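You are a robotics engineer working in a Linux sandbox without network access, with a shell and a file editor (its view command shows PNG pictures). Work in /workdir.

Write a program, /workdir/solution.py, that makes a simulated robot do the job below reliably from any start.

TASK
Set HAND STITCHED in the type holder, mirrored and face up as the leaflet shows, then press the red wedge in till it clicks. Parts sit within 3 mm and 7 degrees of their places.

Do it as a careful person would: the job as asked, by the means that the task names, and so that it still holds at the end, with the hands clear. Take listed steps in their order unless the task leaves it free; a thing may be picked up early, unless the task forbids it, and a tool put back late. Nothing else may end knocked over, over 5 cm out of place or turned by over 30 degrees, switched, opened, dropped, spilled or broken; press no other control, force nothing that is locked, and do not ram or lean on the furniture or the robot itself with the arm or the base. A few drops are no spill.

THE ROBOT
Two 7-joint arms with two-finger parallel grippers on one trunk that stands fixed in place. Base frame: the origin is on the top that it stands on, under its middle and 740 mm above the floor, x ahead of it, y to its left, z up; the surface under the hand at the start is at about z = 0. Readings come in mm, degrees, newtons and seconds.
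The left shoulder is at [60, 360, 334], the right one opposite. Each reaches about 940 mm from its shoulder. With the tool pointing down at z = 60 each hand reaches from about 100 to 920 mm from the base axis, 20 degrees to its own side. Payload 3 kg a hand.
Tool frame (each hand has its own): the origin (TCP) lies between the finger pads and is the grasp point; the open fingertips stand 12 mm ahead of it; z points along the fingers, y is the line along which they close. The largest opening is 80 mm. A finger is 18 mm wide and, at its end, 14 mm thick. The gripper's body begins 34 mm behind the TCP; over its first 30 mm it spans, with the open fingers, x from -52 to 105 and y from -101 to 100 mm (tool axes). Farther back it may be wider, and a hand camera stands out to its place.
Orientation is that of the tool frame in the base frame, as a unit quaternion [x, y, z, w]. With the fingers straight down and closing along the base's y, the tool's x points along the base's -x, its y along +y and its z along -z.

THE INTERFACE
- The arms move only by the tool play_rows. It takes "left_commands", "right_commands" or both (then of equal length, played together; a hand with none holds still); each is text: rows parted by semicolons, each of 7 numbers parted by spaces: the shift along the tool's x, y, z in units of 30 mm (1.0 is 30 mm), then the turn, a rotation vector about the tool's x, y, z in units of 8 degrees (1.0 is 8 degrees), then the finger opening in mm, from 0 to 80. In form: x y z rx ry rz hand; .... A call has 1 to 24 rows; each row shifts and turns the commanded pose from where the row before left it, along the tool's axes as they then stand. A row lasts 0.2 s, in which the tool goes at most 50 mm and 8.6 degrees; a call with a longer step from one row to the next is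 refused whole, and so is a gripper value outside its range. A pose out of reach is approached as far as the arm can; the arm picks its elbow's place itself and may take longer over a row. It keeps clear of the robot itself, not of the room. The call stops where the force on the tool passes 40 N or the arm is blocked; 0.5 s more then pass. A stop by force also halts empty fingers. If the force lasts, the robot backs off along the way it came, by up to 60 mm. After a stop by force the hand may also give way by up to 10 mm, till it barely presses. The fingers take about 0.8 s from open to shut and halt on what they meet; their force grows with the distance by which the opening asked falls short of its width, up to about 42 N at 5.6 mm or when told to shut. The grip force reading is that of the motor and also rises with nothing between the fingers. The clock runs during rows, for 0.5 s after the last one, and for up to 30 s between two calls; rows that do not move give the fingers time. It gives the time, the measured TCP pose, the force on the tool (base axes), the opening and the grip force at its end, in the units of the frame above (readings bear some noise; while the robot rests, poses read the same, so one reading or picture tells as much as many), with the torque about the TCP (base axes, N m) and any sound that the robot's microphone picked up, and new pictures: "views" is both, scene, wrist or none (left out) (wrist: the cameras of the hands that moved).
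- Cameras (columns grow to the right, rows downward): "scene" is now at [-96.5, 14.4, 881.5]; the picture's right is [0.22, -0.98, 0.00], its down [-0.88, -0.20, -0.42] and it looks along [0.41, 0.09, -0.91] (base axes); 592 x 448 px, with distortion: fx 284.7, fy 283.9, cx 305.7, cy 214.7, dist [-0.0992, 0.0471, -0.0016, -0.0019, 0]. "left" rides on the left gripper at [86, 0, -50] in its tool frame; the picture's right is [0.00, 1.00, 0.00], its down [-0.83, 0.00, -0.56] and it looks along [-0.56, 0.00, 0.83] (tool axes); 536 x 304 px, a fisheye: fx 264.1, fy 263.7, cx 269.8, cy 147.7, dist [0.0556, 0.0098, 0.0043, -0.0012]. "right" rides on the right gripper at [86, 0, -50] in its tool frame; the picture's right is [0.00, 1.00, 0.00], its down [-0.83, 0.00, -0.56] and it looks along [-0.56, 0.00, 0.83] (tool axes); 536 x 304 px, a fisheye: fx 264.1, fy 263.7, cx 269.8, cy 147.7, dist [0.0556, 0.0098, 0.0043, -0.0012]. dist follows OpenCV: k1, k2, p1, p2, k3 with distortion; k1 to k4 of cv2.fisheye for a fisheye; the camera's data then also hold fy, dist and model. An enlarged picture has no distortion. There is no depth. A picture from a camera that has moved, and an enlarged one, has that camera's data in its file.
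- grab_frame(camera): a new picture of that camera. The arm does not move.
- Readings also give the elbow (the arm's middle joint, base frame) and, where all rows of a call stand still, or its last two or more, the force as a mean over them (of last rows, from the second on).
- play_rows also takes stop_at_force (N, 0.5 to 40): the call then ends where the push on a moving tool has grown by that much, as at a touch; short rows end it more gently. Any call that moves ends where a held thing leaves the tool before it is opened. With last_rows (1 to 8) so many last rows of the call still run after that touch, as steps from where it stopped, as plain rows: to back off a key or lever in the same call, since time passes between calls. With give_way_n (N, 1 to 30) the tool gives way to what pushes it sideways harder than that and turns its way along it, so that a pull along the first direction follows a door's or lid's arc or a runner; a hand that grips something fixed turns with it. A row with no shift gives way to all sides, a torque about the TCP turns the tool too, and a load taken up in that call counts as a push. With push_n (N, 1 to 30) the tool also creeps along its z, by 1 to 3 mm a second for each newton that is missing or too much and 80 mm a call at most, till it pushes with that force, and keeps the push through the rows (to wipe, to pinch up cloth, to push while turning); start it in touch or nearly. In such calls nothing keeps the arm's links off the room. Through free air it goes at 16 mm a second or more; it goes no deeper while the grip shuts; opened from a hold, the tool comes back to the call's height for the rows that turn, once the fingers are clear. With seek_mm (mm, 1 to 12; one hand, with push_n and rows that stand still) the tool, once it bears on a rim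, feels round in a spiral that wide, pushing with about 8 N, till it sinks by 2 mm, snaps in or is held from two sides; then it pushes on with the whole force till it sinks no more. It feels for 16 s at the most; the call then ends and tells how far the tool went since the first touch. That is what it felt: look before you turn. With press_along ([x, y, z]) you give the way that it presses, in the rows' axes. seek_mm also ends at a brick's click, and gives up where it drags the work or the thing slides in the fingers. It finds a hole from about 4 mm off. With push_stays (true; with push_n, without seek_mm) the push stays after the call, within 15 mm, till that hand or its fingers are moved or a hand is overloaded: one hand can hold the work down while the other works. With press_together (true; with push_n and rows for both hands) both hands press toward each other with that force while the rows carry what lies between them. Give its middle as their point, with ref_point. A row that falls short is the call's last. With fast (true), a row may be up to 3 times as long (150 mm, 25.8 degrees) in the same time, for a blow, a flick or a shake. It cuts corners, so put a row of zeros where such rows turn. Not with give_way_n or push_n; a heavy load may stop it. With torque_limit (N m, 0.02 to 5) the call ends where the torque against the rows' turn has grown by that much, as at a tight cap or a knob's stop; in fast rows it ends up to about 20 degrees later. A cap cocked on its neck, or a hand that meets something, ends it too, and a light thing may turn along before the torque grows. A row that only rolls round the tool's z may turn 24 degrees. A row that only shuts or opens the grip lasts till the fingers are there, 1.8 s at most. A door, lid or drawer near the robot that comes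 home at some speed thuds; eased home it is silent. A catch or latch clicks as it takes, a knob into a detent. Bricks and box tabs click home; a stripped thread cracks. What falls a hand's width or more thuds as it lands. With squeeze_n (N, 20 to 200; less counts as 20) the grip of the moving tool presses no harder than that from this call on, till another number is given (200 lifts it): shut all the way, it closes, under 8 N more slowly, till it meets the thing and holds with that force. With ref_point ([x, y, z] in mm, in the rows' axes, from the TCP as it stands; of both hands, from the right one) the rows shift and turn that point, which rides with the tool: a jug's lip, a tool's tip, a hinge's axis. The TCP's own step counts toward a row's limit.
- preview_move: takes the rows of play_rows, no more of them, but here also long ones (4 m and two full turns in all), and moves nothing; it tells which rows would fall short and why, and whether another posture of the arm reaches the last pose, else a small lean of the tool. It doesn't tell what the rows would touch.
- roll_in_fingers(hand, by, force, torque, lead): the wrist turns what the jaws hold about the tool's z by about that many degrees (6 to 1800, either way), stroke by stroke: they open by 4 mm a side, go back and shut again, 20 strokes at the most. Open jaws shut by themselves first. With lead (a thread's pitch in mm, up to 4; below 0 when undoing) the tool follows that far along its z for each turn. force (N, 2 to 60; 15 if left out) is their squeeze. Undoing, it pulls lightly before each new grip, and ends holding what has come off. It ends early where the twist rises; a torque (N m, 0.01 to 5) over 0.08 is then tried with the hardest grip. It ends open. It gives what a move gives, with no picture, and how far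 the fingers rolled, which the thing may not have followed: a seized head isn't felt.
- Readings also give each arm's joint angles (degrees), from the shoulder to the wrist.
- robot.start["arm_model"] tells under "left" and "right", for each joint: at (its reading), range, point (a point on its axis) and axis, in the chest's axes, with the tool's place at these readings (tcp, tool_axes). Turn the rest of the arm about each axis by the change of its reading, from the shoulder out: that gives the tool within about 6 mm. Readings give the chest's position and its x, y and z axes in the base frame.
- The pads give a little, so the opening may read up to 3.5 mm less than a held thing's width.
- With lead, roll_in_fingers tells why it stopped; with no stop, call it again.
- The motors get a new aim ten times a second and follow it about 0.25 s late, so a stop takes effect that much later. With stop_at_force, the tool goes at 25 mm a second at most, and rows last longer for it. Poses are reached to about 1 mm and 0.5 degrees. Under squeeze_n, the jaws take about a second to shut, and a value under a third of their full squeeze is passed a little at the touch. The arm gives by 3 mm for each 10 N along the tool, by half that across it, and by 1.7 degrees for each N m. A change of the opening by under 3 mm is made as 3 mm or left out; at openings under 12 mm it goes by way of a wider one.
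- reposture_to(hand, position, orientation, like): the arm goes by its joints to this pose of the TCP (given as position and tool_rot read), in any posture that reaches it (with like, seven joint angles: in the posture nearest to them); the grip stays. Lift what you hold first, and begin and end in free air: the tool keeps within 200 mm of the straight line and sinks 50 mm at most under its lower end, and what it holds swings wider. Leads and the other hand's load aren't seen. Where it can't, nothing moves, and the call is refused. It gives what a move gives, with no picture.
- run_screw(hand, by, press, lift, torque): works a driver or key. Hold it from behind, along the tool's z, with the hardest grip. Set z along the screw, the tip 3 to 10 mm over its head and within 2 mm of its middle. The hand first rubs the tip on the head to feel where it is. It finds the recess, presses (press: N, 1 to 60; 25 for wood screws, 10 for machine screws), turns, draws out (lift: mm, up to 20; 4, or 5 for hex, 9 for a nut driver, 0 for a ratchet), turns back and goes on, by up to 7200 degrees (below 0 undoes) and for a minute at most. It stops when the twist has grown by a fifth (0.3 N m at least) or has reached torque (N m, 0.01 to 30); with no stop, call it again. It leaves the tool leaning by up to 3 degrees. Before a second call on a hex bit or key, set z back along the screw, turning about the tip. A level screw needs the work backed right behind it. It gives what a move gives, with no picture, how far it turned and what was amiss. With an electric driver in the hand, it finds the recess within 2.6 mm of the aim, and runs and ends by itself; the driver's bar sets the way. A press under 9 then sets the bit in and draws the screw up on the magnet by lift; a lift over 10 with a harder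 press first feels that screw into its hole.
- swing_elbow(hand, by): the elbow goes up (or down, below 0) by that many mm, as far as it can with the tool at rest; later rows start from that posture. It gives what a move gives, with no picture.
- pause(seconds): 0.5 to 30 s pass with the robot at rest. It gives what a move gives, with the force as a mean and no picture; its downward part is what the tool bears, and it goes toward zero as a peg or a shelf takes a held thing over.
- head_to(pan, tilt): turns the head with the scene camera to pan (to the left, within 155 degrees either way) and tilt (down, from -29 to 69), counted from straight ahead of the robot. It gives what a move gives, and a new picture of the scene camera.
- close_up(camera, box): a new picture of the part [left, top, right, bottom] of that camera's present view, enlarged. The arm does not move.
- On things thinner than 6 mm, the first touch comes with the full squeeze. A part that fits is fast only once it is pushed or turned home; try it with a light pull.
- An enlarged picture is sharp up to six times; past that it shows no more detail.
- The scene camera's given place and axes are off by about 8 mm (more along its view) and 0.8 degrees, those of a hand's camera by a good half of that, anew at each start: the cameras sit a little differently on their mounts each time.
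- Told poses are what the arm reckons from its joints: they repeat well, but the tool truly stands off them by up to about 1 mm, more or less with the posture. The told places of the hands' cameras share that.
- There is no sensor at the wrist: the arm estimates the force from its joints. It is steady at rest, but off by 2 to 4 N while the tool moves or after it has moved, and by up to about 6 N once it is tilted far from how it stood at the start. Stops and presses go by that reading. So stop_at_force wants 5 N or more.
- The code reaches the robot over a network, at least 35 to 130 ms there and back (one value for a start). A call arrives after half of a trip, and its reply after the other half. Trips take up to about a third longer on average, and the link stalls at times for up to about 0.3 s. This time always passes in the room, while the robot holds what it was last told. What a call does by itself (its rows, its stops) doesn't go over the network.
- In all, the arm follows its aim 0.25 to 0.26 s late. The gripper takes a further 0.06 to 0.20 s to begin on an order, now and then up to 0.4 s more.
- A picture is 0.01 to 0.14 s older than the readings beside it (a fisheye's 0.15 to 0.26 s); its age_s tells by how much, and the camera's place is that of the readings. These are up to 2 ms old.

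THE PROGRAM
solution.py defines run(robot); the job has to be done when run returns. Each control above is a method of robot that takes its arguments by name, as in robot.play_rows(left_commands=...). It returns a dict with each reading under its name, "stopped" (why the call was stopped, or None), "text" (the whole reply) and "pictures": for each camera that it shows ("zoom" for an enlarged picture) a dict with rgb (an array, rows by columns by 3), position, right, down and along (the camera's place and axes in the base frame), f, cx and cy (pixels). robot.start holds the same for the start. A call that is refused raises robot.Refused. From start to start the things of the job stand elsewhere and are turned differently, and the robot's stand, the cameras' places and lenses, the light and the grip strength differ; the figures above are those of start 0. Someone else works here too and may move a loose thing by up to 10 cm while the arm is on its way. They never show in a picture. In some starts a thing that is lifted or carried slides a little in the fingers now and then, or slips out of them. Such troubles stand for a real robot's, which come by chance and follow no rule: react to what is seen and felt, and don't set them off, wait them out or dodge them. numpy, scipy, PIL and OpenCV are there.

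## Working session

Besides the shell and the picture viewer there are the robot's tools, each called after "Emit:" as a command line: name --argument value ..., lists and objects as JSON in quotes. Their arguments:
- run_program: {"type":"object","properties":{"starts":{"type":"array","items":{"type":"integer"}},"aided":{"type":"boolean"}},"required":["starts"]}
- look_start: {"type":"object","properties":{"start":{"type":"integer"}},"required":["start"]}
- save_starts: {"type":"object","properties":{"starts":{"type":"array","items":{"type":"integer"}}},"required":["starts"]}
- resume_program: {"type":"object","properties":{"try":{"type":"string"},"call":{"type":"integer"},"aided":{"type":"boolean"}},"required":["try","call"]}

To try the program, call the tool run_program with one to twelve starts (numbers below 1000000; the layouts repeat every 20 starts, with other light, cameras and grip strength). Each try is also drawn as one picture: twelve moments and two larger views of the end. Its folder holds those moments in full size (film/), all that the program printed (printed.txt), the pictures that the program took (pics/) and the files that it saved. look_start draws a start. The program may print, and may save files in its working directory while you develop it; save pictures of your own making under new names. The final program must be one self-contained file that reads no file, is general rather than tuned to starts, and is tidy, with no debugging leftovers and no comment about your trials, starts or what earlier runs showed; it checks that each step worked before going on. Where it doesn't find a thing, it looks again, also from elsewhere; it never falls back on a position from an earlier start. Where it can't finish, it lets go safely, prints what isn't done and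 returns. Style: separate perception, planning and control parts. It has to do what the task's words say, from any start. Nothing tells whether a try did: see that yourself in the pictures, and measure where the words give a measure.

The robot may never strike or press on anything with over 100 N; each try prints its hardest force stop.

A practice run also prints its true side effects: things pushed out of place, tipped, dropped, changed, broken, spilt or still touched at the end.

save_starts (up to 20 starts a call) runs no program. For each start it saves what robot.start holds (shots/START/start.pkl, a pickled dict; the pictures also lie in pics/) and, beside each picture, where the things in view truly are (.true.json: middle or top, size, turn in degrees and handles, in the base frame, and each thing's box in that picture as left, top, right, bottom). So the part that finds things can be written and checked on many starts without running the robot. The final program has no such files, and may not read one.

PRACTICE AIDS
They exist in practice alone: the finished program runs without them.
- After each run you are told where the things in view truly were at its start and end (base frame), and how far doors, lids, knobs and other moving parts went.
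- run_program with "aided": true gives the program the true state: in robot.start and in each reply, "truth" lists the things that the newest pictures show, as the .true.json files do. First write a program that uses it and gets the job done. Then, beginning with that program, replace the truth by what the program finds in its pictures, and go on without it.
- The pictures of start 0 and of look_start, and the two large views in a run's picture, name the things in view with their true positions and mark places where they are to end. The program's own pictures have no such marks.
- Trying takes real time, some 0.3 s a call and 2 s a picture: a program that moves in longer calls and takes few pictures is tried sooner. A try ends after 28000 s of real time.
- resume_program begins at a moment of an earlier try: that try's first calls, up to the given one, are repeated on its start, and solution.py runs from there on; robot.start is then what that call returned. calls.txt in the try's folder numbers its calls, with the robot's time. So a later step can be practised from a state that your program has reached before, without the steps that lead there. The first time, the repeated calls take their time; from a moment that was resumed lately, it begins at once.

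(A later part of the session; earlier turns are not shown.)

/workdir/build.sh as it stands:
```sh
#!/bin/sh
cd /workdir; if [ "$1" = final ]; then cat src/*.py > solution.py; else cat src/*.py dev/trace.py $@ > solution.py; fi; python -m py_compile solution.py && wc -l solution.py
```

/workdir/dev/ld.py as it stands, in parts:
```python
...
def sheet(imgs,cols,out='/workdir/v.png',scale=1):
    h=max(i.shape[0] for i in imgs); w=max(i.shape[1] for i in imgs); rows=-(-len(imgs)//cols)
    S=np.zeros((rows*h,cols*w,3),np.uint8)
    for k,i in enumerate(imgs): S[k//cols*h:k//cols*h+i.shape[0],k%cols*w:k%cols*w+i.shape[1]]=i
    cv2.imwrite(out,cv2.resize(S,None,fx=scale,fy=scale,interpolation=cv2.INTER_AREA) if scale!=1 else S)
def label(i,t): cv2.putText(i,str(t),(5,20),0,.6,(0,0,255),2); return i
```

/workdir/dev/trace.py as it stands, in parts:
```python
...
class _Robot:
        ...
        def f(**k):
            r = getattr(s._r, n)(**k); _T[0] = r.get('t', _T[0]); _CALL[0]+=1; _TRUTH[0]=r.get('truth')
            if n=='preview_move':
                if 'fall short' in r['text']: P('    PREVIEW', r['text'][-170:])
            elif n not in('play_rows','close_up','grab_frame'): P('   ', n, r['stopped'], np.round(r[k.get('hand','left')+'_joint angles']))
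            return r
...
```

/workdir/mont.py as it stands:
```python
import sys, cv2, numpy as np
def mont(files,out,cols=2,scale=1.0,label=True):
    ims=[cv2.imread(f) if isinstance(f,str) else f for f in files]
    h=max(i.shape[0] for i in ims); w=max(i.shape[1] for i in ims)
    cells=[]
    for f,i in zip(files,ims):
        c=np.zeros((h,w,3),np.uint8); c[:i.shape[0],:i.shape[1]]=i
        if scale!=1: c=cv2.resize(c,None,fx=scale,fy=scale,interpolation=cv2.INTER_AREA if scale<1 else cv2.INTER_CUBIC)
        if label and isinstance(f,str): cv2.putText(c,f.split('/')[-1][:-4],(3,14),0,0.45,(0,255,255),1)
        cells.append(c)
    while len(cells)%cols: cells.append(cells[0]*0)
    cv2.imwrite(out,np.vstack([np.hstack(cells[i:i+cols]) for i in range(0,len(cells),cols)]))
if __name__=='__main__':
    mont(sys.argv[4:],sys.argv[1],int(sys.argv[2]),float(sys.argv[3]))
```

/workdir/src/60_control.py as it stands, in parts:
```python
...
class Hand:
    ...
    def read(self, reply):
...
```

Emit:
run_program --starts '[5000,5001,5002,5003,5004,5005,5006,5007,5008,5009]' --aided false

```text
start 5000: the program ran to its end; ended at 620 s after 421 calls; force stops 0; side effects: none; picture: runs/033_start5000/film.png
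truly, at the start (base frame, mm): type holder middle [320.0, -8.0, 13.0], turned -1.0 degrees; spacer block middle [295.0, -255.0, 15.0], turned -87.0 degrees; letter d type middle [230.0, 363.0, 17.0], turned -84.0 degrees; letter e type middle [345.0, -255.0, 17.0], turned -90.0 degrees; letter h type middle [245.0, -255.0, 17.0], turned 92.0 degrees; letter c type middle [326.0, -219.0, 17.0], turned -61.0 degrees; letter t type middle [295.0, -155.0, 17.0], turned -95.0 degrees; letter i type middle [345.0, -155.0, 17.0], turned -96.0 degrees; letter t type middle [233.0, 313.0, 17.0], turned -86.0 degrees; letter s type middle [245.0, -155.0, 17.0], turned -88.0 degrees; spacer block middle [279.0, 367.0, 15.0], turned -80.0 degrees; letter d type middle [337.0, 271.0, 17.0], turned -82.0 degrees; letter n type middle [237.0, 263.0, 17.0], turned 97.0 degrees; letter a type middle [287.0, 267.0, 17.0], turned -80.0 degrees; letter h type middle [329.0, 370.0, 17.0], turned -80.0 degrees; spacer block middle [333.0, 321.0, 15.0], turned 3.0 degrees
truly, at the end (base frame, mm): type holder middle [320.0, -8.0, 13.0], turned -1.0 degrees; spacer block middle [218.0, -7.0, 26.0], turned 179.0 degrees; letter d type middle [349.0, -8.0, 28.0], turned -1.0 degrees; letter e type middle [245.0, -7.0, 28.0], turned -1.0 degrees; letter h type middle [259.0, -7.0, 28.0], turned -1.0 degrees; letter c type middle [273.0, -7.0, 28.0], turned -1.0 degrees; letter t type middle [287.0, -7.0, 28.0], turned -1.0 degrees; letter i type middle [298.0, -8.0, 28.0], turned 179.0 degrees; letter t type middle [310.0, -8.0, 28.0], turned -1.0 degrees; letter s type middle [324.0, -8.0, 28.0], turned -1.0 degrees; spacer block middle [336.0, -8.0, 26.0], turned -1.0 degrees; letter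 d type middle [231.0, -7.0, 28.0], turned -1.0 degrees; letter n type middle [363.0, -9.0, 28.0], turned 179.0 degrees; letter a type middle [377.0, -9.0, 28.0], turned -1.0 degrees; letter h type middle [391.0, -9.0, 28.0], turned -1.0 degrees; spacer block middle [403.0, -9.0, 26.0], turned 0.0 degrees
Setback: the type T is not where it was.
The line is set and the wedge has clicked in.

start 5001: the program ran to its end; ended at 791 s after 503 calls; force stops 0; side effects: none; picture: runs/033_start5001/film.png
truly, at the start (base frame, mm): type holder middle [309.0, 96.0, 13.0], turned 161.0 degrees; spacer block middle [294.0, -154.0, 15.0], turned -87.0 degrees; letter e type middle [344.0, -154.0, 17.0], turned -90.0 degrees; letter c type middle [334.0, -123.0, 17.0], turned 29.0 degrees; letter t type middle [294.0, -54.0, 17.0], turned -95.0 degrees; letter i type middle [333.0, -55.0, 17.0], turned 130.0 degrees; spacer block middle [283.0, 434.0, 15.0], turned -85.0 degrees; letter d type middle [333.0, 334.0, 17.0], turned -87.0 degrees; letter a type middle [283.0, 334.0, 17.0], turned -85.0 degrees; letter h type middle [333.0, 434.0, 17.0], turned -85.0 degrees; spacer block middle [333.0, 384.0, 15.0], turned -2.0 degrees; type leaflet middle [581.0, 247.0, 133.0], turned -91.0 degrees; letter p type middle [283.0, 384.0, 17.0], turned -95.0 degrees; first type case middle [283.0, 384.0, 5.0], turned -90.0 degrees; blue t-shirt middle [303.0, 686.0, 34.0], its own corners (two of the hem, then the upper outer ends) [[191.0, 720.0, 9.0], [298.0, 628.0, 6.0], [312.0, 643.0, 18.0], [264.0, 761.0, 5.0]], the middle of its top edge [366.0, 657.0, 9.0], 19% lying open; letter l type middle [294.0, -104.0, 17.0], turned -86.0 degrees
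truly, at the end (base frame, mm): type holder middle [309.0, 96.0, 13.0], turned 161.0 degrees; spacer block middle [405.0, 63.0, 26.0], turned -19.0 degrees; letter d type middle [282.0, 106.0, 28.0], turned 161.0 degrees; letter e type middle [380.0, 72.0, 28.0], turned 161.0 degrees; letter h type middle [367.0, 76.0, 28.0], turned 161.0 degrees; letter c type middle [354.0, 81.0, 28.0], turned 161.0 degrees; letter t type middle [340.0, 86.0, 28.0], turned 161.0 degrees; letter i type middle [330.0, 89.0, 28.0], turned 161.0 degrees; letter t type middle [319.0, 93.0, 28.0], turned 161.0 degrees; letter s type middle [306.0, 98.0, 28.0], turned 161.0 degrees; spacer block middle [231.0, 124.0, 26.0], turned 161.0 degrees; letter d type middle [393.0, 67.0, 28.0], turned 161.0 degrees; letter n type middle [269.0, 111.0, 28.0], turned 161.0 degrees; letter a type middle [255.0, 115.0, 28.0], turned 161.0 degrees; letter h type middle [242.0, 120.0, 28.0], turned 161.0 degrees; spacer block middle [294.0, 102.0, 26.0], turned -19.0 degrees
Setback: the type H is not where it was.
The line is set and the wedge has clicked in.

start 5002: the program ran to its end; ended at 660 s after 446 calls; force stops 0; side effects: none; picture: runs/033_start5002/film.png
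truly, at the start (base frame, mm): type holder middle [278.0, 81.0, 13.0], turned -174.0 degrees; spacer block middle [295.0, -268.0, 15.0], turned -86.0 degrees; letter d type middle [243.0, 345.0, 17.0], turned -97.0 degrees; letter e type middle [345.0, -267.0, 17.0], turned -89.0 degrees; letter h type middle [245.0, -269.0, 17.0], turned 93.0 degrees; letter c type middle [344.0, -217.0, 17.0], turned -84.0 degrees; letter t type middle [292.0, -168.0, 17.0], turned -94.0 degrees; letter i type middle [349.0, -186.0, 17.0], turned -122.0 degrees; letter t type middle [235.0, 296.0, 17.0], turned -99.0 degrees; letter s type middle [242.0, -169.0, 17.0], turned -86.0 degrees; spacer block middle [292.0, 337.0, 15.0], turned -93.0 degrees; letter d type middle [327.0, 231.0, 17.0], turned -95.0 degrees; letter a type middle [277.0, 239.0, 17.0], turned -93.0 degrees; letter h type middle [342.0, 330.0, 17.0], turned -93.0 degrees; spacer block middle [334.0, 280.0, 15.0], turned -10.0 degrees; locking wedge middle [244.0, -219.0, 19.0], turned 86.0 degrees
truly, at the end (base frame, mm): type holder middle [278.0, 81.0, 13.0], turned -174.0 degrees; spacer block middle [196.0, 72.0, 26.0], turned -174.0 degrees; letter d type middle [250.0, 78.0, 28.0], turned -174.0 degrees; letter e type middle [353.0, 90.0, 28.0], turned -174.0 degrees; letter h type middle [208.0, 73.0, 28.0], turned -174.0 degrees; letter c type middle [325.0, 86.0, 28.0], turned -174.0 degrees; letter t type middle [312.0, 85.0, 28.0], turned -174.0 degrees; letter i type middle [300.0, 84.0, 28.0], turned -174.0 degrees; letter t type middle [289.0, 82.0, 28.0], turned -174.0 degrees; letter s type middle [275.0, 81.0, 28.0], turned -174.0 degrees; spacer block middle [262.0, 79.0, 26.0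], turned 6.0 degrees; letter d type middle [367.0, 91.0, 28.0], turned -174.0 degrees; letter n type middle [236.0, 77.0, 28.0], turned -174.0 degrees; letter a type middle [222.0, 75.0, 28.0], turned -174.0 degrees; letter h type middle [339.0, 88.0, 28.0], turned 6.0 degrees; spacer block middle [380.0, 93.0, 26.0], turned 6.0 degrees
Setback: the type E is not where it was.
The line is set and the wedge has clicked in.

start 5003: the program ran to its end; ended at 699 s after 440 calls; force stops 0; side effects: none; picture: runs/033_start5003/film.png
truly, at the start (base frame, mm): type holder middle [316.0, 93.0, 13.0], turned 6.0 degrees; spacer block middle [297.0, -269.0, 15.0], turned -80.0 degrees; letter d type middle [255.0, 378.0, 17.0], turned -88.0 degrees; letter e type middle [366.0, -273.0, 17.0], turned 168.0 degrees; letter h type middle [247.0, -276.0, 17.0], turned 100.0 degrees; letter c type middle [321.0, -219.0, 17.0], turned 163.0 degrees; letter t type middle [283.0, -170.0, 17.0], turned -87.0 degrees; letter i type middle [254.0, -194.0, 17.0], turned -6.0 degrees; letter t type middle [255.0, 328.0, 17.0], turned -90.0 degrees; letter s type middle [363.0, -240.0, 17.0], turned -23.0 degrees; spacer block middle [305.0, 377.0, 15.0], turned -84.0 degrees; letter d type middle [354.0, 277.0, 17.0], turned -86.0 degrees; letter n type middle [254.0, 278.0, 17.0], turned 93.0 degrees; letter a type middle [304.0, 277.0, 17.0], turned -84.0 degrees; letter h type middle [355.0, 377.0, 17.0], turned -84.0 degrees; spacer block middle [355.0, 327.0, 15.0], turned -1.0 degrees
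truly, at the end (base frame, mm): type holder middle [316.0, 93.0, 13.0], turned 6.0 degrees; spacer block middle [332.0, 94.0, 26.0], turned -174.0 degrees; letter d type middle [344.0, 95.0, 28.0], turned 6.0 degrees; letter e type middle [241.0, 85.0, 28.0], turned 6.0 degrees; letter h type middle [386.0, 99.0, 28.0], turned 6.0 degrees; letter c type middle [269.0, 88.0, 28.0], turned 6.0 degrees; letter t type middle [283.0, 89.0, 28.0], turned 6.0 degrees; letter i type middle [294.0, 90.0, 28.0], turned 6.0 degrees; letter t type middle [306.0, 92.0, 28.0], turned 6.0 degrees; letter s type middle [320.0, 93.0, 28.0], turned 6.0 degrees; spacer block middle [215.0, 83.0, 26.0], turned 6.0 degrees; letter d type middle [227.0, 84.0, 28.0], turned 6.0 degrees; letter n type middle [358.0, 97.0, 28.0], turned -174.0 degrees; letter a type middle [372.0, 98.0, 28.0], turned 6.0 degrees; letter h type middle [255.0, 87.0, 28.0], turned 6.0 degrees; spacer block middle [399.0, 101.0, 26.0], turned 6.0 degrees
The line is set and the wedge has clicked in.

start 5004: the program ran to its end; ended at 897 s after 584 calls; force stops 0; side effects: none; picture: runs/033_start5004/film.png
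truly, at the start (base frame, mm): type holder middle [301.0, 115.0, 13.0], turned 147.0 degrees; spacer block middle [296.0, -226.0, 15.0], turned -63.0 degrees; letter d type middle [246.0, 403.0, 17.0], turned -85.0 degrees; letter e type middle [339.0, -212.0, 17.0], turned -93.0 degrees; letter h type middle [264.0, -198.0, 17.0], turned 79.0 degrees; letter c type middle [354.0, -176.0, 17.0], turned 173.0 degrees; letter t type middle [294.0, -110.0, 17.0], turned -98.0 degrees; letter i type middle [366.0, -135.0, 17.0], turned -108.0 degrees; letter t type middle [249.0, 353.0, 17.0], turned -87.0 degrees; letter s type middle [244.0, -108.0, 17.0], turned -91.0 degrees; spacer block middle [296.0, 406.0, 15.0], turned -81.0 degrees; letter d type middle [352.0, 309.0, 17.0], turned -83.0 degrees; letter n type middle [252.0, 303.0, 17.0], turned 96.0 degrees; letter a type middle [302.0, 306.0, 17.0], turned -81.0 degrees; letter h type middle [346.0, 409.0, 17.0], turned -81.0 degrees; spacer block middle [349.0, 359.0, 15.0], turned 2.0 degrees
truly, at the end (base frame, mm): type holder middle [301.0, 115.0, 13.0], turned 147.0 degrees; spacer block middle [386.0, 59.0, 26.0], turned -33.0 degrees; letter d type middle [277.0, 131.0, 28.0], turned 147.0 degrees; letter e type middle [364.0, 74.0, 28.0], turned 147.0 degrees; letter h type middle [352.0, 82.0, 28.0], turned 147.0 degrees; letter c type middle [341.0, 89.0, 28.0], turned 147.0 degrees; letter t type middle [329.0, 97.0, 28.0], turned 147.0 degrees; letter i type middle [319.0, 103.0, 28.0], turned -33.0 degrees; letter t type middle [310.0, 110.0, 28.0], turned 147.0 degrees; letter s type middle [298.0, 117.0, 28.0], turned 147.0 degrees; spacer block middle [287.0, 124.0, 26.0], turned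 147.0 degrees; letter d type middle [376.0, 66.0, 28.0], turned 147.0 degrees; letter n type middle [265.0, 139.0, 28.0], turned 147.0 degrees; letter a type middle [254.0, 146.0, 28.0], turned 147.0 degrees; letter h type middle [242.0, 154.0, 28.0], turned -33.0 degrees; spacer block middle [231.0, 161.0, 26.0], turned 146.0 degrees
Setback: a spacer is not where it was.
The line is set and the wedge has clicked in.

start 5005: the program ran to its end; ended at 935 s after 618 calls; force stops 1, the hardest at 40 N; side effects: none; picture: runs/033_start5005/film.png
truly, at the start (base frame, mm): type holder middle [261.0, 127.0, 13.0], turned -60.0 degrees; spacer block middle [295.0, -205.0, 15.0], turned -87.0 degrees; letter d type middle [260.0, 409.0, 17.0], turned -89.0 degrees; letter e type middle [369.0, -227.0, 17.0], turned -20.0 degrees; letter h type middle [245.0, -205.0, 17.0], turned 92.0 degrees; letter c type middle [342.0, -171.0, 17.0], turned -59.0 degrees; letter t type middle [293.0, -121.0, 17.0], turned 39.0 degrees; letter t type middle [259.0, 359.0, 17.0], turned -91.0 degrees; letter s type middle [245.0, -105.0, 17.0], turned -88.0 degrees; spacer block middle [310.0, 408.0, 15.0], turned -85.0 degrees; letter d type middle [358.0, 308.0, 17.0], turned -87.0 degrees; letter n type middle [258.0, 309.0, 17.0], turned 92.0 degrees; letter a type middle [308.0, 308.0, 17.0], turned -85.0 degrees; letter h type middle [360.0, 408.0, 17.0], turned -85.0 degrees; spacer block middle [359.0, 358.0, 15.0], turned -2.0 degrees; locking wedge middle [245.0, -173.0, 13.0], turned 5.0 degrees
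truly, at the end (base frame, mm): type holder middle [261.0, 127.0, 13.0], turned -60.0 degrees; spacer block middle [269.0, 113.0, 26.0], turned -59.0 degrees; letter d type middle [275.0, 103.0, 28.0], turned -59.0 degrees; letter e type middle [222.0, 192.0, 28.0], turned -59.0 degrees; letter h type middle [229.0, 180.0, 28.0], turned 121.0 degrees; letter c type middle [237.0, 168.0, 28.0], turned -59.0 degrees; letter t type middle [244.0, 156.0, 28.0], turned -59.0 degrees; letter i type middle [250.0, 146.0, 28.0], turned -59.0 degrees; letter t type middle [255.0, 136.0, 28.0], turned -59.0 degrees; letter s type middle [262.0, 124.0, 28.0], turned -59.0 degrees; spacer block middle [303.0, 56.0, 26.0], turned -60.0 degrees; letter d type middle [215.0, 204.0, 28.0], turned -59.0 degrees; letter n type middle [282.0, 90.0, 28.0], turned 121.0 degrees; letter a type middle [289.0, 78.0, 28.0], turned -59.0 degrees; letter h type middle [296.0, 66.0, 28.0], turned 121.0 degrees; spacer block middle [209.0, 215.0, 26.0], turned -60.0 degrees
Setback: the type D is not where it was.
Setback: a piece slipped out of the fingers.
The line is set and the wedge has clicked in.

start 5006: the program ran to its end; ended at 850 s after 578 calls; force stops 0; side effects: none; picture: runs/033_start5006/film.png
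truly, at the start (base frame, mm): type holder middle [255.0, 30.0, 13.0], turned -134.0 degrees; spacer block middle [295.0, -255.0, 15.0], turned -87.0 degrees; letter e type middle [357.0, -274.0, 17.0], turned -6.0 degrees; letter c type middle [328.0, -190.0, 17.0], turned -40.0 degrees; letter t type middle [295.0, -155.0, 17.0], turned -95.0 degrees; letter i type middle [357.0, -193.0, 17.0], turned 3.0 degrees; letter d type middle [350.0, 273.0, 17.0], turned -81.0 degrees; letter h type middle [341.0, 372.0, 17.0], turned -79.0 degrees; spacer block middle [346.0, 322.0, 15.0], turned 4.0 degrees; type leaflet middle [582.0, 99.0, 133.0], turned -96.0 degrees; letter l type middle [295.0, -205.0, 17.0], turned -86.0 degrees; second type case middle [295.0, -205.0, 5.0], turned -90.0 degrees; first type case middle [296.0, 318.0, 5.0], turned -84.0 degrees
truly, at the end (base frame, mm): type holder middle [255.0, 30.0, 13.0], turned -134.0 degrees; spacer block middle [326.0, 103.0, 26.0], turned -134.0 degrees; letter d type middle [235.0, 10.0, 28.0], turned -134.0 degrees; letter e type middle [307.0, 85.0, 28.0], turned -134.0 degrees; letter h type middle [298.0, 74.0, 28.0], turned -134.0 degrees; letter c type middle [288.0, 64.0, 28.0], turned -134.0 degrees; letter t type middle [278.0, 54.0, 28.0], turned -134.0 degrees; letter i type middle [271.0, 46.0, 28.0], turned 46.0 degrees; letter t type middle [263.0, 37.0, 28.0], turned -134.0 degrees; letter s type middle [253.0, 28.0, 28.0], turned -134.0 degrees; spacer block middle [244.0, 18.0, 26.0], turned -134.0 degrees; letter d type middle [317.0, 95.0, 28.0], turned -134.0 degrees; letter n type middle [226.0, -1.0, 28.0], turned -134.0 degrees; letter a type middle [216.0, -11.0, 28.0],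 turned -134.0 degrees; letter h type middle [206.0, -21.0, 28.0], turned 46.0 degrees; spacer block middle [198.0, -30.0, 26.0], turned 46.0 degrees
Setback: a spacer is not where it was.
Setback: a piece slipped out of the fingers.
Setback: a piece slipped out of the fingers.
The line is set and the wedge has clicked in.

start 5007: the program ran to its end; ended at 756 s after 482 calls; force stops 0; side effects: none; picture: runs/033_start5007/film.png
truly, at the start (base frame, mm): type holder middle [314.0, 131.0, 13.0], turned 166.0 degrees; spacer block middle [292.0, -256.0, 15.0], turned -94.0 degrees; letter e type middle [342.0, -262.0, 17.0], turned -97.0 degrees; letter h type middle [261.0, -232.0, 17.0], turned -23.0 degrees; letter c type middle [348.0, -212.0, 17.0], turned -92.0 degrees; letter t type middle [304.0, -157.0, 17.0], turned -102.0 degrees; letter i type middle [341.0, -173.0, 17.0], turned 53.0 degrees; letter t type middle [261.0, 318.0, 17.0], turned -95.0 degrees; letter s type middle [254.0, -151.0, 17.0], turned -94.0 degrees; spacer block middle [315.0, 364.0, 15.0], turned -89.0 degrees; letter d type middle [356.0, 260.0, 17.0], turned -91.0 degrees; letter n type middle [257.0, 268.0, 17.0], turned 88.0 degrees; letter a type middle [306.0, 264.0, 17.0], turned -89.0 degrees; letter h type middle [365.0, 360.0, 17.0], turned -89.0 degrees; spacer block middle [360.0, 310.0, 15.0], turned -6.0 degrees; locking wedge middle [248.0, -201.0, 19.0], turned 78.0 degrees
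truly, at the end (base frame, mm): type holder middle [314.0, 131.0, 13.0], turned 166.0 degrees; spacer block middle [413.0, 107.0, 26.0], turned 166.0 degrees; letter d type middle [286.0, 137.0, 28.0], turned 166.0 degrees; letter e type middle [387.0, 113.0, 28.0], turned 166.0 degrees; letter h type middle [374.0, 116.0, 28.0], turned -14.0 degrees; letter c type middle [360.0, 120.0, 28.0], turned 166.0 degrees; letter t type middle [347.0, 123.0, 28.0], turned 166.0 degrees; letter i type middle [336.0, 126.0, 28.0], turned -14.0 degrees; letter t type middle [324.0, 129.0, 28.0], turned 166.0 degrees; letter s type middle [311.0, 131.0, 28.0], turned 166.0 degrees; spacer block middle [299.0, 135.0, 26.0], turned -14.0 degrees; letter d type middle [401.0, 110.0, 28.0], turned 166.0 degrees; letter n type middle [273.0, 141.0, 28.0], turned 166.0 degrees; letter a type middle [259.0, 144.0, 28.0], turned 166.0 degrees; letter h type middle [246.0, 148.0, 28.0], turned -14.0 degrees; spacer block middle [233.0, 150.0, 26.0], turned -13.0 degrees
Setback: the type D is not where it was.
Setback: a piece slipped out of the fingers.
The line is set and the wedge has clicked in.

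start 5008: the program ran to its end; ended at 1127 s after 708 calls; force stops 0; side effects: none; picture: runs/033_start5008/film.png
truly, at the start (base frame, mm): type holder middle [297.0, -25.0, 13.0], turned 15.0 degrees; spacer block middle [295.0, -255.0, 15.0], turned -87.0 degrees; letter e type middle [345.0, -255.0, 17.0], turned -90.0 degrees; letter c type middle [366.0, -223.0, 17.0], turned -111.0 degrees; letter t type middle [295.0, -155.0, 17.0], turned -95.0 degrees; letter i type middle [345.0, -155.0, 17.0], turned -96.0 degrees; letter d type middle [340.0, 246.0, 17.0], turned -86.0 degrees; letter h type middle [340.0, 346.0, 17.0], turned -84.0 degrees; spacer block middle [340.0, 296.0, 15.0], turned -1.0 degrees; type leaflet middle [592.0, 40.0, 133.0], turned -88.0 degrees; letter l type middle [295.0, -205.0, 17.0], turned -86.0 degrees; second type case middle [295.0, -205.0, 5.0], turned -90.0 degrees; polishing cloth middle [268.0, -452.0, 20.0], its own corners [[252.0, -413.0, 1.0], [317.0, -385.0, 31.0], [272.0, -492.0, 29.0], [185.0, -504.0, 1.0]], 21% lying open; first type case middle [290.0, 296.0, 5.0], turned -90.0 degrees
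truly, at the end (base frame, mm): type holder middle [297.0, -25.0, 13.0], turned 15.0 degrees; spacer block middle [199.0, -51.0, 26.0], turned -165.0 degrees; letter d type middle [325.0, -18.0, 28.0], turned 15.0 degrees; letter e type middle [224.0, -44.0, 28.0], turned 15.0 degrees; letter h type middle [238.0, -41.0, 28.0], turned 15.0 degrees; letter c type middle [251.0, -37.0, 28.0], turned 15.0 degrees; letter t type middle [265.0, -34.0, 28.0], turned 15.0 degrees; letter i type middle [276.0, -31.0, 28.0], turned -165.0 degrees; letter t type middle [287.0, -28.0, 28.0], turned 15.0 degrees; letter s type middle [301.0, -24.0, 28.0], turned 15.0 degrees; spacer block middle [378.0, -4.0, 26.0], turned -165.0 degrees; letter d type middle [211.0, -47.0, 28.0], turned 15.0 degrees; letter n type middle [338.0, -14.0, 28.0], turned 15.0 degrees; letter a type middle [352.0, -11.0, 28.0], turned 15.0 degrees; letter h type middle [365.0, -7.0, 28.0], turned -165.0 degrees; spacer block middle [313.0, -21.0, 26.0], turned -165.0 degrees
Setback: a piece slipped out of the fingers.
Setback: a piece slipped out of the fingers.
Setback: a piece slipped out of the fingers.
The line is set and the wedge has clicked in.

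start 5009: the program ran to its end; ended at 575 s after 393 calls; force stops 0; side effects: none; picture: runs/033_start5009/film.png
truly, at the start (base frame, mm): type holder middle [339.0, 65.0, 13.0], turned -153.0 degrees; letter d type middle [237.0, 332.0, 17.0], turned -85.0 degrees; letter e type middle [345.0, -255.0, 17.0], turned -90.0 degrees; letter c type middle [329.0, -206.0, 17.0], turned -139.0 degrees; letter t type middle [295.0, -155.0, 17.0], turned -95.0 degrees; letter i type middle [345.0, -155.0, 17.0], turned -96.0 degrees; letter t type middle [239.0, 282.0, 17.0], turned -88.0 degrees; letter s type middle [245.0, -155.0, 17.0], turned -88.0 degrees; spacer block middle [287.0, 335.0, 15.0], turned -81.0 degrees; letter d type middle [342.0, 237.0, 17.0], turned -83.0 degrees; letter n type middle [242.0, 232.0, 17.0], turned 96.0 degrees; letter a type middle [292.0, 235.0, 17.0], turned -81.0 degrees; letter h type middle [337.0, 337.0, 17.0], turned -81.0 degrees; spacer block middle [339.0, 287.0, 15.0], turned 2.0 degrees; type leaflet middle [599.0, 1.0, 133.0], turned -91.0 degrees; letter p type middle [289.0, 285.0, 17.0], turned -91.0 degrees
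truly, at the end (base frame, mm): type holder middle [339.0, 65.0, 13.0], turned -153.0 degrees; spacer block middle [430.0, 112.0, 26.0], turned -153.0 degrees; letter d type middle [314.0, 52.0, 28.0], turned -152.0 degrees; letter e type middle [406.0, 100.0, 28.0], turned -153.0 degrees; letter h type middle [394.0, 93.0, 28.0], turned 27.0 degrees; letter c type middle [381.0, 87.0, 28.0], turned -153.0 degrees; letter t type middle [369.0, 81.0, 28.0], turned -153.0 degrees; letter i type middle [359.0, 75.0, 28.0], turned -153.0 degrees; letter t type middle [348.0, 70.0, 28.0], turned -153.0 degrees; letter s type middle [336.0, 64.0, 28.0], turned -153.0 degrees; spacer block middle [325.0, 58.0, 26.0], turned -152.0 degrees; letter d type middle [419.0, 106.0, 28.0], turned -153.0 degrees; letter n type middle [301.0, 46.0, 28.0], turned 28.0 degrees; letter a type middle [289.0, 39.0, 28.0], turned -152.0 degrees; letter h type middle [277.0, 33.0, 28.0], turned -152.0 degrees; spacer block middle [266.0, 27.0, 26.0], turned -153.0 degrees
The line is set and the wedge has clicked in.
```

```bash
cd /workdir; ls runs/033_start5005; grep -v "s \(play_rows\|preview_move\|close_up\|reposture_to\|grab_frame\|swing_elbow\)$" runs/033_start5005/calls.txt | head; tail -32 runs/033_start5005/calls.txt | tr '\n' ';'; ls runs/033_start5005/pics | tail -12; ls runs/033_start5005/pics | wc -l; ls runs/033_start5005/film; cat runs/033_start5005/pics/$(ls runs/033_start5005/pics | grep json | tail -1)
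```

```text
calls.txt
film
film.png
pics
printed.txt
solution.py
582 896.4 s preview_move;583 897.8 s play_rows;584 897.9 s close_up;585 901.2 s play_rows;586 903.0 s play_rows;587 904.2 s play_rows;588 904.3 s preview_move;589 905.9 s play_rows;590 906.0 s close_up;591 906.1 s close_up;592 909.6 s play_rows;593 911.2 s play_rows;594 912.6 s play_rows;595 912.7 s close_up;596 912.9 s preview_move;597 913.9 s play_rows;598 915.3 s play_rows;599 917.7 s play_rows;600 918.9 s play_rows;601 920.1 s play_rows;602 921.3 s play_rows;603 922.5 s play_rows;604 923.9 s play_rows;605 925.4 s play_rows;606 927.9 s reposture_to;607 930.0 s reposture_to;608 930.1 s preview_move;609 931.3 s play_rows;610 931.4 s close_up;611 931.5 s close_up;612 932.5 s play_rows;613 934.5 s reposture_to;643_zoom.json
643_zoom.png
649_zoom.json
649_zoom.png
650_zoom.json
650_zoom.png
654_zoom.json
654_zoom.png
669_zoom.json
669_zoom.png
670_zoom.json
670_zoom.png
268
00_0s.png
01_37s.png
02_77s.png
03_105s.png
04_153s.png
05_219s.png
06_305s.png
07_420s.png
08_585s.png
09_687s.png
10_808s.png
11_935s.png
{"position": [245.7, 143.9, 299.5], "right": [0.7077, 0.7065, -0.0025], "down": [0.7048, -0.7057, 0.0714], "along": [0.0486, -0.0523, -0.9974], "f": 874.6, "cx": 331.4, "cy": 64.1, "age_s": 0.183}
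```

```bash
cd /workdir && cp solution.py /tmp/final_solution.py && cat > solution.py <<'EOF'
def run(robot):
    s = robot.start
    print({k: s.get(k) for k in ("t", "stopped", "heard", "left_contact_force", "right_contact_force", "left_position", "right_position", "left_finger_gap", "right_finger_gap")})
EOF
cat > dev/lastpics.py <<'EOF'
# python dev/lastpics.py RUN : the last two close-ups of each untraced try
exec(open('/workdir/dev/ld.py').read())
ims=[]
for r in sorted(glob.glob(f'/workdir/runs/{sys.argv[1]}*')):
    fs=sorted(glob.glob(r+'/pics/*_zoom.png'),key=lambda f:int(f.split('/')[-1].split('_')[0]))[-2:]
    ims+=[label(cv2.imread(f),r.split('start')[-1]) for f in fs]
sheet(ims,6,scale=.5)
EOF
python dev/lastpics.py 033
```

```text
(no output)
```

Emit:
resume_program --try "runs/033_start5005" --call 604

```text
start 5005: the program ran to its end; ended at 920 s after 0 calls; force stops 1, the hardest at 40 N; side effects: none; picture: runs/034_start5005/film.png
truly, at the start (base frame, mm): type holder middle [261.0, 127.0, 13.0], turned -60.0 degrees; spacer block middle [295.0, -205.0, 15.0], turned -87.0 degrees; letter d type middle [260.0, 409.0, 17.0], turned -89.0 degrees; letter e type middle [369.0, -227.0, 17.0], turned -20.0 degrees; letter h type middle [245.0, -205.0, 17.0], turned 92.0 degrees; letter c type middle [342.0, -171.0, 17.0], turned -59.0 degrees; letter t type middle [293.0, -121.0, 17.0], turned 39.0 degrees; letter t type middle [259.0, 359.0, 17.0], turned -91.0 degrees; letter s type middle [245.0, -105.0, 17.0], turned -88.0 degrees; spacer block middle [310.0, 408.0, 15.0], turned -85.0 degrees; letter d type middle [358.0, 308.0, 17.0], turned -87.0 degrees; letter n type middle [258.0, 309.0, 17.0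], turned 92.0 degrees; letter a type middle [308.0, 308.0, 17.0], turned -85.0 degrees; letter h type middle [360.0, 408.0, 17.0], turned -85.0 degrees; spacer block middle [359.0, 358.0, 15.0], turned -2.0 degrees; locking wedge middle [245.0, -173.0, 13.0], turned 5.0 degrees
truly, at the end (base frame, mm): type holder middle [261.0, 127.0, 13.0], turned -60.0 degrees; letter d type middle [277.0, 350.0, 17.0], turned -88.0 degrees; letter e type middle [222.0, 192.0, 28.0], turned -60.0 degrees; letter h type middle [229.0, 180.0, 28.0], turned 120.0 degrees; letter c type middle [237.0, 168.0, 28.0], turned -60.0 degrees; letter t type middle [244.0, 156.0, 28.0], turned -60.0 degrees; letter t type middle [255.0, 136.0, 28.0], turned -60.0 degrees; spacer block middle [302.0, 57.0, 26.0], turned -59.0 degrees; letter d type middle [215.0, 204.0, 28.0], turned -60.0 degrees; letter n type middle [282.0, 91.0, 28.0], turned 120.0 degrees; letter a type middle [289.0, 78.0, 28.0], turned -59.0 degrees; letter h type middle [364.0, 277.0, 16.0], turned -91.0 degrees; spacer block middle [209.0, 215.0, 26.0], turned -60.0 degrees; locking wedge middle [311.0, 41.0, 30.0], turned -60.0 degrees; letter l type middle [295.0, -155.0, 17.0], turned -86.0 degrees; second type case middle [295.0, -155.0, 5.0], turned -90.0 degrees
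{'t': 919.8, 'stopped': None, 'heard': None, 'left_contact_force': [-0.3, -0.3, -1.5], 'right_contact_force': [-0.8, -0.1, -1.1], 'left_position': [309.8, 42.6, 106.7], 'right_position': [390.0, -359.9, 560.2], 'left_finger_gap': 0.0, 'right_finger_gap': 24.0}
```

View /workdir/v.png

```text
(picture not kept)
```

Emit:
resume_program --try "runs/033_start5005" --call 603

```text
start 5005: the program ran to its end; ended at 918 s after 0 calls; force stops 1, the hardest at 40 N; side effects: type wedge is still touched; picture: runs/035_start5005/film.png
truly, at the start (base frame, mm): type holder middle [261.0, 127.0, 13.0], turned -60.0 degrees; spacer block middle [295.0, -205.0, 15.0], turned -87.0 degrees; letter d type middle [260.0, 409.0, 17.0], turned -89.0 degrees; letter e type middle [369.0, -227.0, 17.0], turned -20.0 degrees; letter h type middle [245.0, -205.0, 17.0], turned 92.0 degrees; letter c type middle [342.0, -171.0, 17.0], turned -59.0 degrees; letter t type middle [293.0, -121.0, 17.0], turned 39.0 degrees; letter t type middle [259.0, 359.0, 17.0], turned -91.0 degrees; letter s type middle [245.0, -105.0, 17.0], turned -88.0 degrees; spacer block middle [310.0, 408.0, 15.0], turned -85.0 degrees; letter d type middle [358.0, 308.0, 17.0], turned -87.0 degrees; letter n type middle [258.0, 309.0, 17.0], turned 92.0 degrees; letter a type middle [308.0, 308.0, 17.0], turned -85.0 degrees; letter h type middle [360.0, 408.0, 17.0], turned -85.0 degrees; spacer block middle [359.0, 358.0, 15.0], turned -2.0 degrees; locking wedge middle [245.0, -173.0, 13.0], turned 5.0 degrees
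truly, at the end (base frame, mm): type holder middle [261.0, 127.0, 13.0], turned -60.0 degrees; letter d type middle [277.0, 350.0, 17.0], turned -88.0 degrees; letter e type middle [222.0, 192.0, 28.0], turned -60.0 degrees; letter h type middle [229.0, 180.0, 28.0], turned 120.0 degrees; letter c type middle [237.0, 168.0, 28.0], turned -60.0 degrees; letter t type middle [244.0, 156.0, 28.0], turned -60.0 degrees; letter i type middle [249.0, 146.0, 28.0], turned -60.0 degrees; letter t type middle [255.0, 136.0, 28.0], turned -60.0 degrees; spacer block middle [302.0, 57.0, 26.0], turned -59.0 degrees; letter d type middle [215.0, 204.0, 28.0], turned -60.0 degrees; letter n type middle [282.0, 91.0, 28.0], turned 120.0 degrees; letter a type middle [289.0, 78.0, 28.0], turned -59.0 degrees; letter h type middle [364.0, 277.0, 16.0], turned -91.0 degrees; spacer block middle [209.0, 215.0, 26.0], turned -60.0 degrees; locking wedge middle [311.0, 41.0, 30.0], turned -60.0 degrees; letter l type middle [295.0, -155.0, 17.0], turned -86.0 degrees
{'t': 918.4, 'stopped': None, 'heard': None, 'left_contact_force': [-2.1, 3.9, 13.9], 'right_contact_force': [-0.7, -0.2, -0.8], 'left_position': [310.9, 42.3, 56.3], 'right_position': [389.8, -359.9, 560.1], 'left_finger_gap': 0.0, 'right_finger_gap': 24.0}
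```

```bash
cd /workdir && ./build.sh final && md5sum solution.py /tmp/final_solution.py; head -3 runs/033_start5005/calls.txt
```

```text
2130 solution.py
18646f8b2fcb47013821e88e40211e19  solution.py
18646f8b2fcb47013821e88e40211e19  /tmp/final_solution.py
1 1.2 s play_rows
2 2.9 s reposture_to
3 3.9 s play_rows
```

```bash
cd /workdir && ./build.sh
```

```text
2205 solution.py
```

Emit:
run_program --starts '[5005]' --aided false

```text
start 5005: the program ran to its end; ended at 686 s after 465 calls; force stops 0; side effects: none; picture: runs/036_start5005/film.png
truly, at the start (base frame, mm): type holder middle [261.0, 127.0, 13.0], turned -60.0 degrees; spacer block middle [295.0, -205.0, 15.0], turned -87.0 degrees; letter d type middle [260.0, 409.0, 17.0], turned -89.0 degrees; letter e type middle [369.0, -227.0, 17.0], turned -20.0 degrees; letter h type middle [245.0, -205.0, 17.0], turned 92.0 degrees; letter c type middle [342.0, -171.0, 17.0], turned -59.0 degrees; letter t type middle [293.0, -121.0, 17.0], turned 39.0 degrees; letter t type middle [259.0, 359.0, 17.0], turned -91.0 degrees; letter s type middle [245.0, -105.0, 17.0], turned -88.0 degrees; spacer block middle [310.0, 408.0, 15.0], turned -85.0 degrees; letter d type middle [358.0, 308.0, 17.0], turned -87.0 degrees; letter n type middle [258.0, 309.0, 17.0], turned 92.0 degrees; letter a type middle [308.0, 308.0, 17.0], turned -85.0 degrees; letter h type middle [360.0, 408.0, 17.0], turned -85.0 degrees; spacer block middle [359.0, 358.0, 15.0], turned -2.0 degrees; locking wedge middle [245.0, -173.0, 13.0], turned 5.0 degrees
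truly, at the end (base frame, mm): type holder middle [261.0, 127.0, 13.0], turned -60.0 degrees; spacer block middle [269.0, 113.0, 26.0], turned -60.0 degrees; letter d type middle [275.0, 103.0, 28.0], turned -60.0 degrees; letter e type middle [222.0, 192.0, 28.0], turned -60.0 degrees; letter h type middle [229.0, 180.0, 28.0], turned 120.0 degrees; letter c type middle [237.0, 168.0, 28.0], turned -60.0 degrees; letter t type middle [244.0, 156.0, 28.0], turned -60.0 degrees; letter i type middle [250.0, 146.0, 28.0], turned -60.0 degrees; letter t type middle [255.0, 136.0, 28.0], turned -60.0 degrees; letter s type middle [262.0, 124.0, 28.0], turned -60.0 degrees; spacer block middle [303.0, 56.0, 26.0], turned -60.0 degrees; letter d type middle [215.0, 204.0, 28.0], turned -60.0 degrees; letter n type middle [282.0, 90.0, 28.0], turned 120.0 degrees; letter a type middle [289.0, 78.0, 28.0], turned -60.0 degrees; letter h type middle [296.0, 66.0, 28.0], turned -60.0 degrees; spacer block middle [209.0, 215.0, 26.0], turned -60.0 degrees
The line is set and the wedge has clicked in.
```

```bash
cd /workdir && cat > solution.py <<'EOF'
def run(robot):
    s = robot.start
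    print({k: s.get(k) for k in ("t", "stopped", "heard", "left_contact_force", "right_contact_force", "left_position", "right_position", "left_finger_gap", "right_finger_gap")})
EOF
python - <<'EOF'
L=[l.split() for l in open('/workdir/runs/033_start5005/calls.txt')]
ab={'play_rows':'','preview_move':'v','close_up':'Z','reposture_to':'R','grab_frame':'G','swing_elbow':'E'}
t0=0; out=''
for i,l in enumerate(L):
    t=float(l[1]); k=ab.get(l[3],l[3])
    if i%25==0: out+=f'\n{l[0]:>3} t{t:5.0f}: '
    out+=(k if k in 'vZG' and k else f'{k}{t-t0:.1f}')+' '; t0=t
print(out)
EOF
grep -n "move.*gap 0.0" runs/036_start5005/out.txt | tail -9 | cut -c1-200
```

```text
  1 t    1: 1.2 R1.7 1.0 R2.3 2.2 Z Z R2.1 2.2 Z Z R1.9 R1.5 0.8 G R1.7 0.8 G R1.8 0.8 G R2.2 R1.5 0.8 G 
 26 t   29: R2.0 0.8 G R6.6 R2.9 0.8 Z Z R3.2 R4.3 v 1.0 Z R6.7 R2.0 v 1.0 Z R4.7 R2.7 v 1.2 Z v 3.2 
 51 t   72: Z v 5.3 0.8 Z 4.3 R3.9 R4.2 v 1.5 Z 3.3 1.6 1.2 v 2.6 Z Z 3.7 1.6 1.6 1.4 Z v 1.6 
 76 t  111: Z 3.3 1.6 1.2 v 1.8 Z Z 3.7 1.6 1.6 1.4 Z v 3.1 Z 3.5 1.6 1.2 v 2.8 Z Z 3.7 1.5 
101 t  147: 1.6 1.4 Z 4.2 R3.3 R2.8 v 1.4 Z 3.3 1.6 1.2 v 2.1 2.9 1.6 1.4 1.7 R2.2 R2.5 v 1.0 Z R3.6 R2.2 
126 t  188: v 1.4 Z 3.2 1.6 1.2 v 2.0 Z Z 3.7 1.7 1.6 1.4 Z v 2.6 Z 3.3 1.6 1.2 v 3.2 Z Z 
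151 t  223: 3.6 1.6 1.6 1.4 Z v 3.6 Z 3.3 1.6 1.2 v 3.6 Z Z 3.6 1.6 1.6 1.4 Z v 2.2 Z 3.3 1.6 
176 t  259: 1.2 v 2.0 Z Z 3.7 1.6 1.6 1.3 Z v 3.3 Z 3.3 1.6 1.2 v 1.6 2.7 1.6 1.3 1.7 R2.7 v 5.0 
201 t  297: Z R3.1 R3.3 v 1.4 Z 3.3 1.6 1.2 v 2.4 Z Z 3.7 1.6 1.6 1.4 Z v 2.0 Z 3.3 1.6 1.2 v 
226 t  332: 2.0 Z Z 3.7 1.6 1.6 1.4 Z 1.5 R2.1 R3.5 v 1.4 Z 3.4 1.8 1.2 v 2.3 Z Z 3.7 1.6 1.6 1.5 
251 t  367: Z 2.4 R2.5 v 5.5 1.2 Z 1.0 1.5 R3.3 R1.5 1.4 G R1.6 0.8 G R1.7 0.8 G R2.8 R2.3 1.2 G R2.0 0.8 
276 t  402: G R5.9 R2.9 0.8 Z Z R3.1 R4.4 v 1.0 Z R5.7 R1.9 v 1.0 Z R3.1 R3.5 v 1.2 Z v 3.4 Z v 
301 t  447: 5.4 0.8 Z 4.6 R3.9 R4.1 v 1.5 Z 3.3 1.9 2.0 v 1.6 2.6 1.8 1.4 1.7 R3.1 v 4.9 Z R3.3 R2.7 v 
326 t  494: 1.4 Z 3.3 1.8 1.2 v 2.6 Z Z 3.7 1.7 1.7 1.3 Z v 2.6 Z 3.3 1.6 1.2 v 1.5 2.7 1.6 1.4 
351 t  531: 1.7 R2.8 v 5.0 Z R3.2 R2.7 v 1.4 Z 3.3 1.6 1.2 v 2.4 Z Z 3.7 1.6 1.5 1.4 Z v 1.8 Z 
376 t  569: 3.3 1.6 1.2 v 2.0 Z Z 3.7 1.6 1.6 1.4 Z 2.4 R2.1 R2.2 v 1.6 Z 3.7 1.6 1.2 v 1.5 1.0 1.4 
401 t  604: R2.5 R1.7 2.1 G R1.7 0.8 G R1.7 0.8 G R2.0 R1.5 1.4 G R2.1 0.7 G R6.4 R3.0 0.8 Z Z R3.2 R4.3 v 
426 t  640: 1.0 Z R5.1 R2.2 v 1.0 Z R2.4 R2.7 v 1.2 Z v 3.4 Z v 5.4 0.8 Z 4.1 R3.9 R1.9 v 1.0 Z 
451 t  679: R3.2 R2.6 v 1.4 Z v 3.4 Z v 5.4 0.7 Z v 3.2 Z 3.3 1.6 1.2 v 2.8 2.7 1.6 1.4 1.7 R3.0 
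476 t  726: R3.1 v 0.9 Z v 2.4 Z v 3.4 Z v 5.4 0.8 Z v 6.0 1.4 Z 1.6 3.3 1.6 1.2 v 5.4 2.6 
501 t  770: 1.6 1.4 1.7 R3.2 R3.0 v 1.0 Z R3.1 R2.6 v 1.4 Z 3.3 1.6 1.2 v 1.7 Z Z 3.7 1.6 1.6 1.3 Z 
526 t  805: v 2.4 Z 3.4 1.6 1.2 v 1.9 2.7 1.6 1.3 1.7 R2.7 v 5.0 Z R3.1 R2.6 v 1.3 Z 3.4 1.5 1.3 v 
551 t  846: 1.5 Z Z 3.7 1.6 1.5 1.4 Z 1.7 R2.2 R2.7 v 1.4 Z 1.6 3.3 1.6 1.2 v 4.6 2.7 1.6 1.4 2.2 R3.0 
576 t  889: R2.9 v 1.0 Z R3.0 R2.7 v 1.4 Z 3.3 1.8 1.2 v 1.6 Z Z 3.5 1.6 1.4 Z v 1.0 1.4 2.4 1.2 
601 t  920: 1.2 1.2 1.2 1.4 1.5 R2.5 R2.1 v 1.2 Z Z 1.0 R2.0 
436: 665.0 #444     move left [[310.9  41.9  79. ] h-59.6 l-0.0] 3  err [-0.2  0.9 -0.  -0.2 -0.   0.1] F [ 0.3 -0.9  1.8] gap 0.0 q [ 61   9  -8 155   4  16 -11]  
437: 666.4 #445     move left  0  err [0. 0. 0. 0. 0. 0.] F [ 0.4 -1.   1.7] gap 0.0 q [ 61   9  -8 155   4  16 -11]  
438: 668.6 #446     move left [[310.9  41.9  57. ] h-59.6 l-0.0] 6 6.0 err [-0.3 -0.2 -0.6 -0.2 -0.1  0.1] F [-1.   0.3  1.1] gap 0.0 q [ 60  14  -6 154   6  12 -12]  
439: 669.8 #447     move left [[310.9  41.9  55. ] h-59.6 l-0.0] 1  err [-0.5 -0.2 -2.5 -0.2 -0.1  0.2] F [-1.4  0.9  5.4] gap 0.0 q [ 60  14  -6 154   6  12 -12]  
440: 671.0 #448     move left [[310.9  41.9  54. ] h-59.6 l-0.0] 1  err [-0.9 -0.2 -3.4 -0.2 -0.1  0.2] F [-2.4  1.4  8.9] gap 0.0 q [ 59  14  -6 154   6  12 -12]  
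441: 672.2 #449     move left [[310.9  41.9  53. ] h-59.6 l-0.0] 1  err [-0.6  0.  -4.3 -0.1 -0.1  0.2] F [-3.   0.8 11.4] gap 0.0 q [ 59  14  -6 154   6  12 -12]  
442: 673.4 #450     move left [[310.9  41.9  52. ] h-59.6 l-0.0] 1  err [-0.5  0.5 -4.4 -0.1 -0.1  0.2] F [-3.5  3.8 12.4] gap 0.0 q [ 59  14  -6 154   6  12 -13]  snap
443: 674.8 #451     move left [[310.9  41.9 107. ] h-59.6 l-0.0] 1  err [ 0.2  0.1 -0.2 -0.2 -0.   0.1] F [-1.4 -0.5 -1.5] gap 0.0 q [ 61   4  -9 155   1  21  -9]  snap
```

Emit:
resume_program --try "runs/033_start5005" --call 595

```text
start 5005: the program ran to its end; ended at 909 s after 0 calls; force stops 1, the hardest at 40 N; side effects: none; picture: runs/037_start5005/film.png
truly, at the start (base frame, mm): type holder middle [261.0, 127.0, 13.0], turned -60.0 degrees; spacer block middle [295.0, -205.0, 15.0], turned -87.0 degrees; letter d type middle [260.0, 409.0, 17.0], turned -89.0 degrees; letter e type middle [369.0, -227.0, 17.0], turned -20.0 degrees; letter h type middle [245.0, -205.0, 17.0], turned 92.0 degrees; letter c type middle [342.0, -171.0, 17.0], turned -59.0 degrees; letter t type middle [293.0, -121.0, 17.0], turned 39.0 degrees; letter t type middle [259.0, 359.0, 17.0], turned -91.0 degrees; letter s type middle [245.0, -105.0, 17.0], turned -88.0 degrees; spacer block middle [310.0, 408.0, 15.0], turned -85.0 degrees; letter d type middle [358.0, 308.0, 17.0], turned -87.0 degrees; letter n type middle [258.0, 309.0, 17.0], turned 92.0 degrees; letter a type middle [308.0, 308.0, 17.0], turned -85.0 degrees; letter h type middle [360.0, 408.0, 17.0], turned -85.0 degrees; spacer block middle [359.0, 358.0, 15.0], turned -2.0 degrees; locking wedge middle [245.0, -173.0, 13.0], turned 5.0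 degrees
truly, at the end (base frame, mm): type holder middle [261.0, 127.0, 13.0], turned -60.0 degrees; letter d type middle [277.0, 350.0, 17.0], turned -88.0 degrees; letter e type middle [222.0, 192.0, 28.0], turned -60.0 degrees; letter h type middle [229.0, 180.0, 28.0], turned 120.0 degrees; letter c type middle [237.0, 168.0, 28.0], turned -60.0 degrees; letter t type middle [244.0, 156.0, 28.0], turned -60.0 degrees; letter t type middle [255.0, 136.0, 28.0], turned -60.0 degrees; spacer block middle [302.0, 57.0, 26.0], turned -59.0 degrees; letter d type middle [215.0, 204.0, 28.0], turned -60.0 degrees; letter n type middle [282.0, 91.0, 28.0], turned 120.0 degrees; letter a type middle [289.0, 78.0, 28.0], turned -59.0 degrees; letter h type middle [364.0, 277.0, 16.0], turned -91.0 degrees; spacer block middle [209.0, 215.0, 26.0], turned -60.0 degrees; locking wedge middle [311.0, 41.0, 31.0], turned -60.0 degrees; letter l type middle [295.0, -155.0, 17.0], turned -86.0 degrees; second type case middle [295.0, -155.0, 5.0], turned -90.0 degrees
{'t': 908.7, 'stopped': None, 'heard': None, 'left_contact_force': [-1.5, 0.5, -1.6], 'right_contact_force': [-0.3, -0.3, -0.9], 'left_position': [311.7, 40.2, 93.9], 'right_position': [389.8, -359.6, 560.3], 'left_finger_gap': 24.0, 'right_finger_gap': 24.0}
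```

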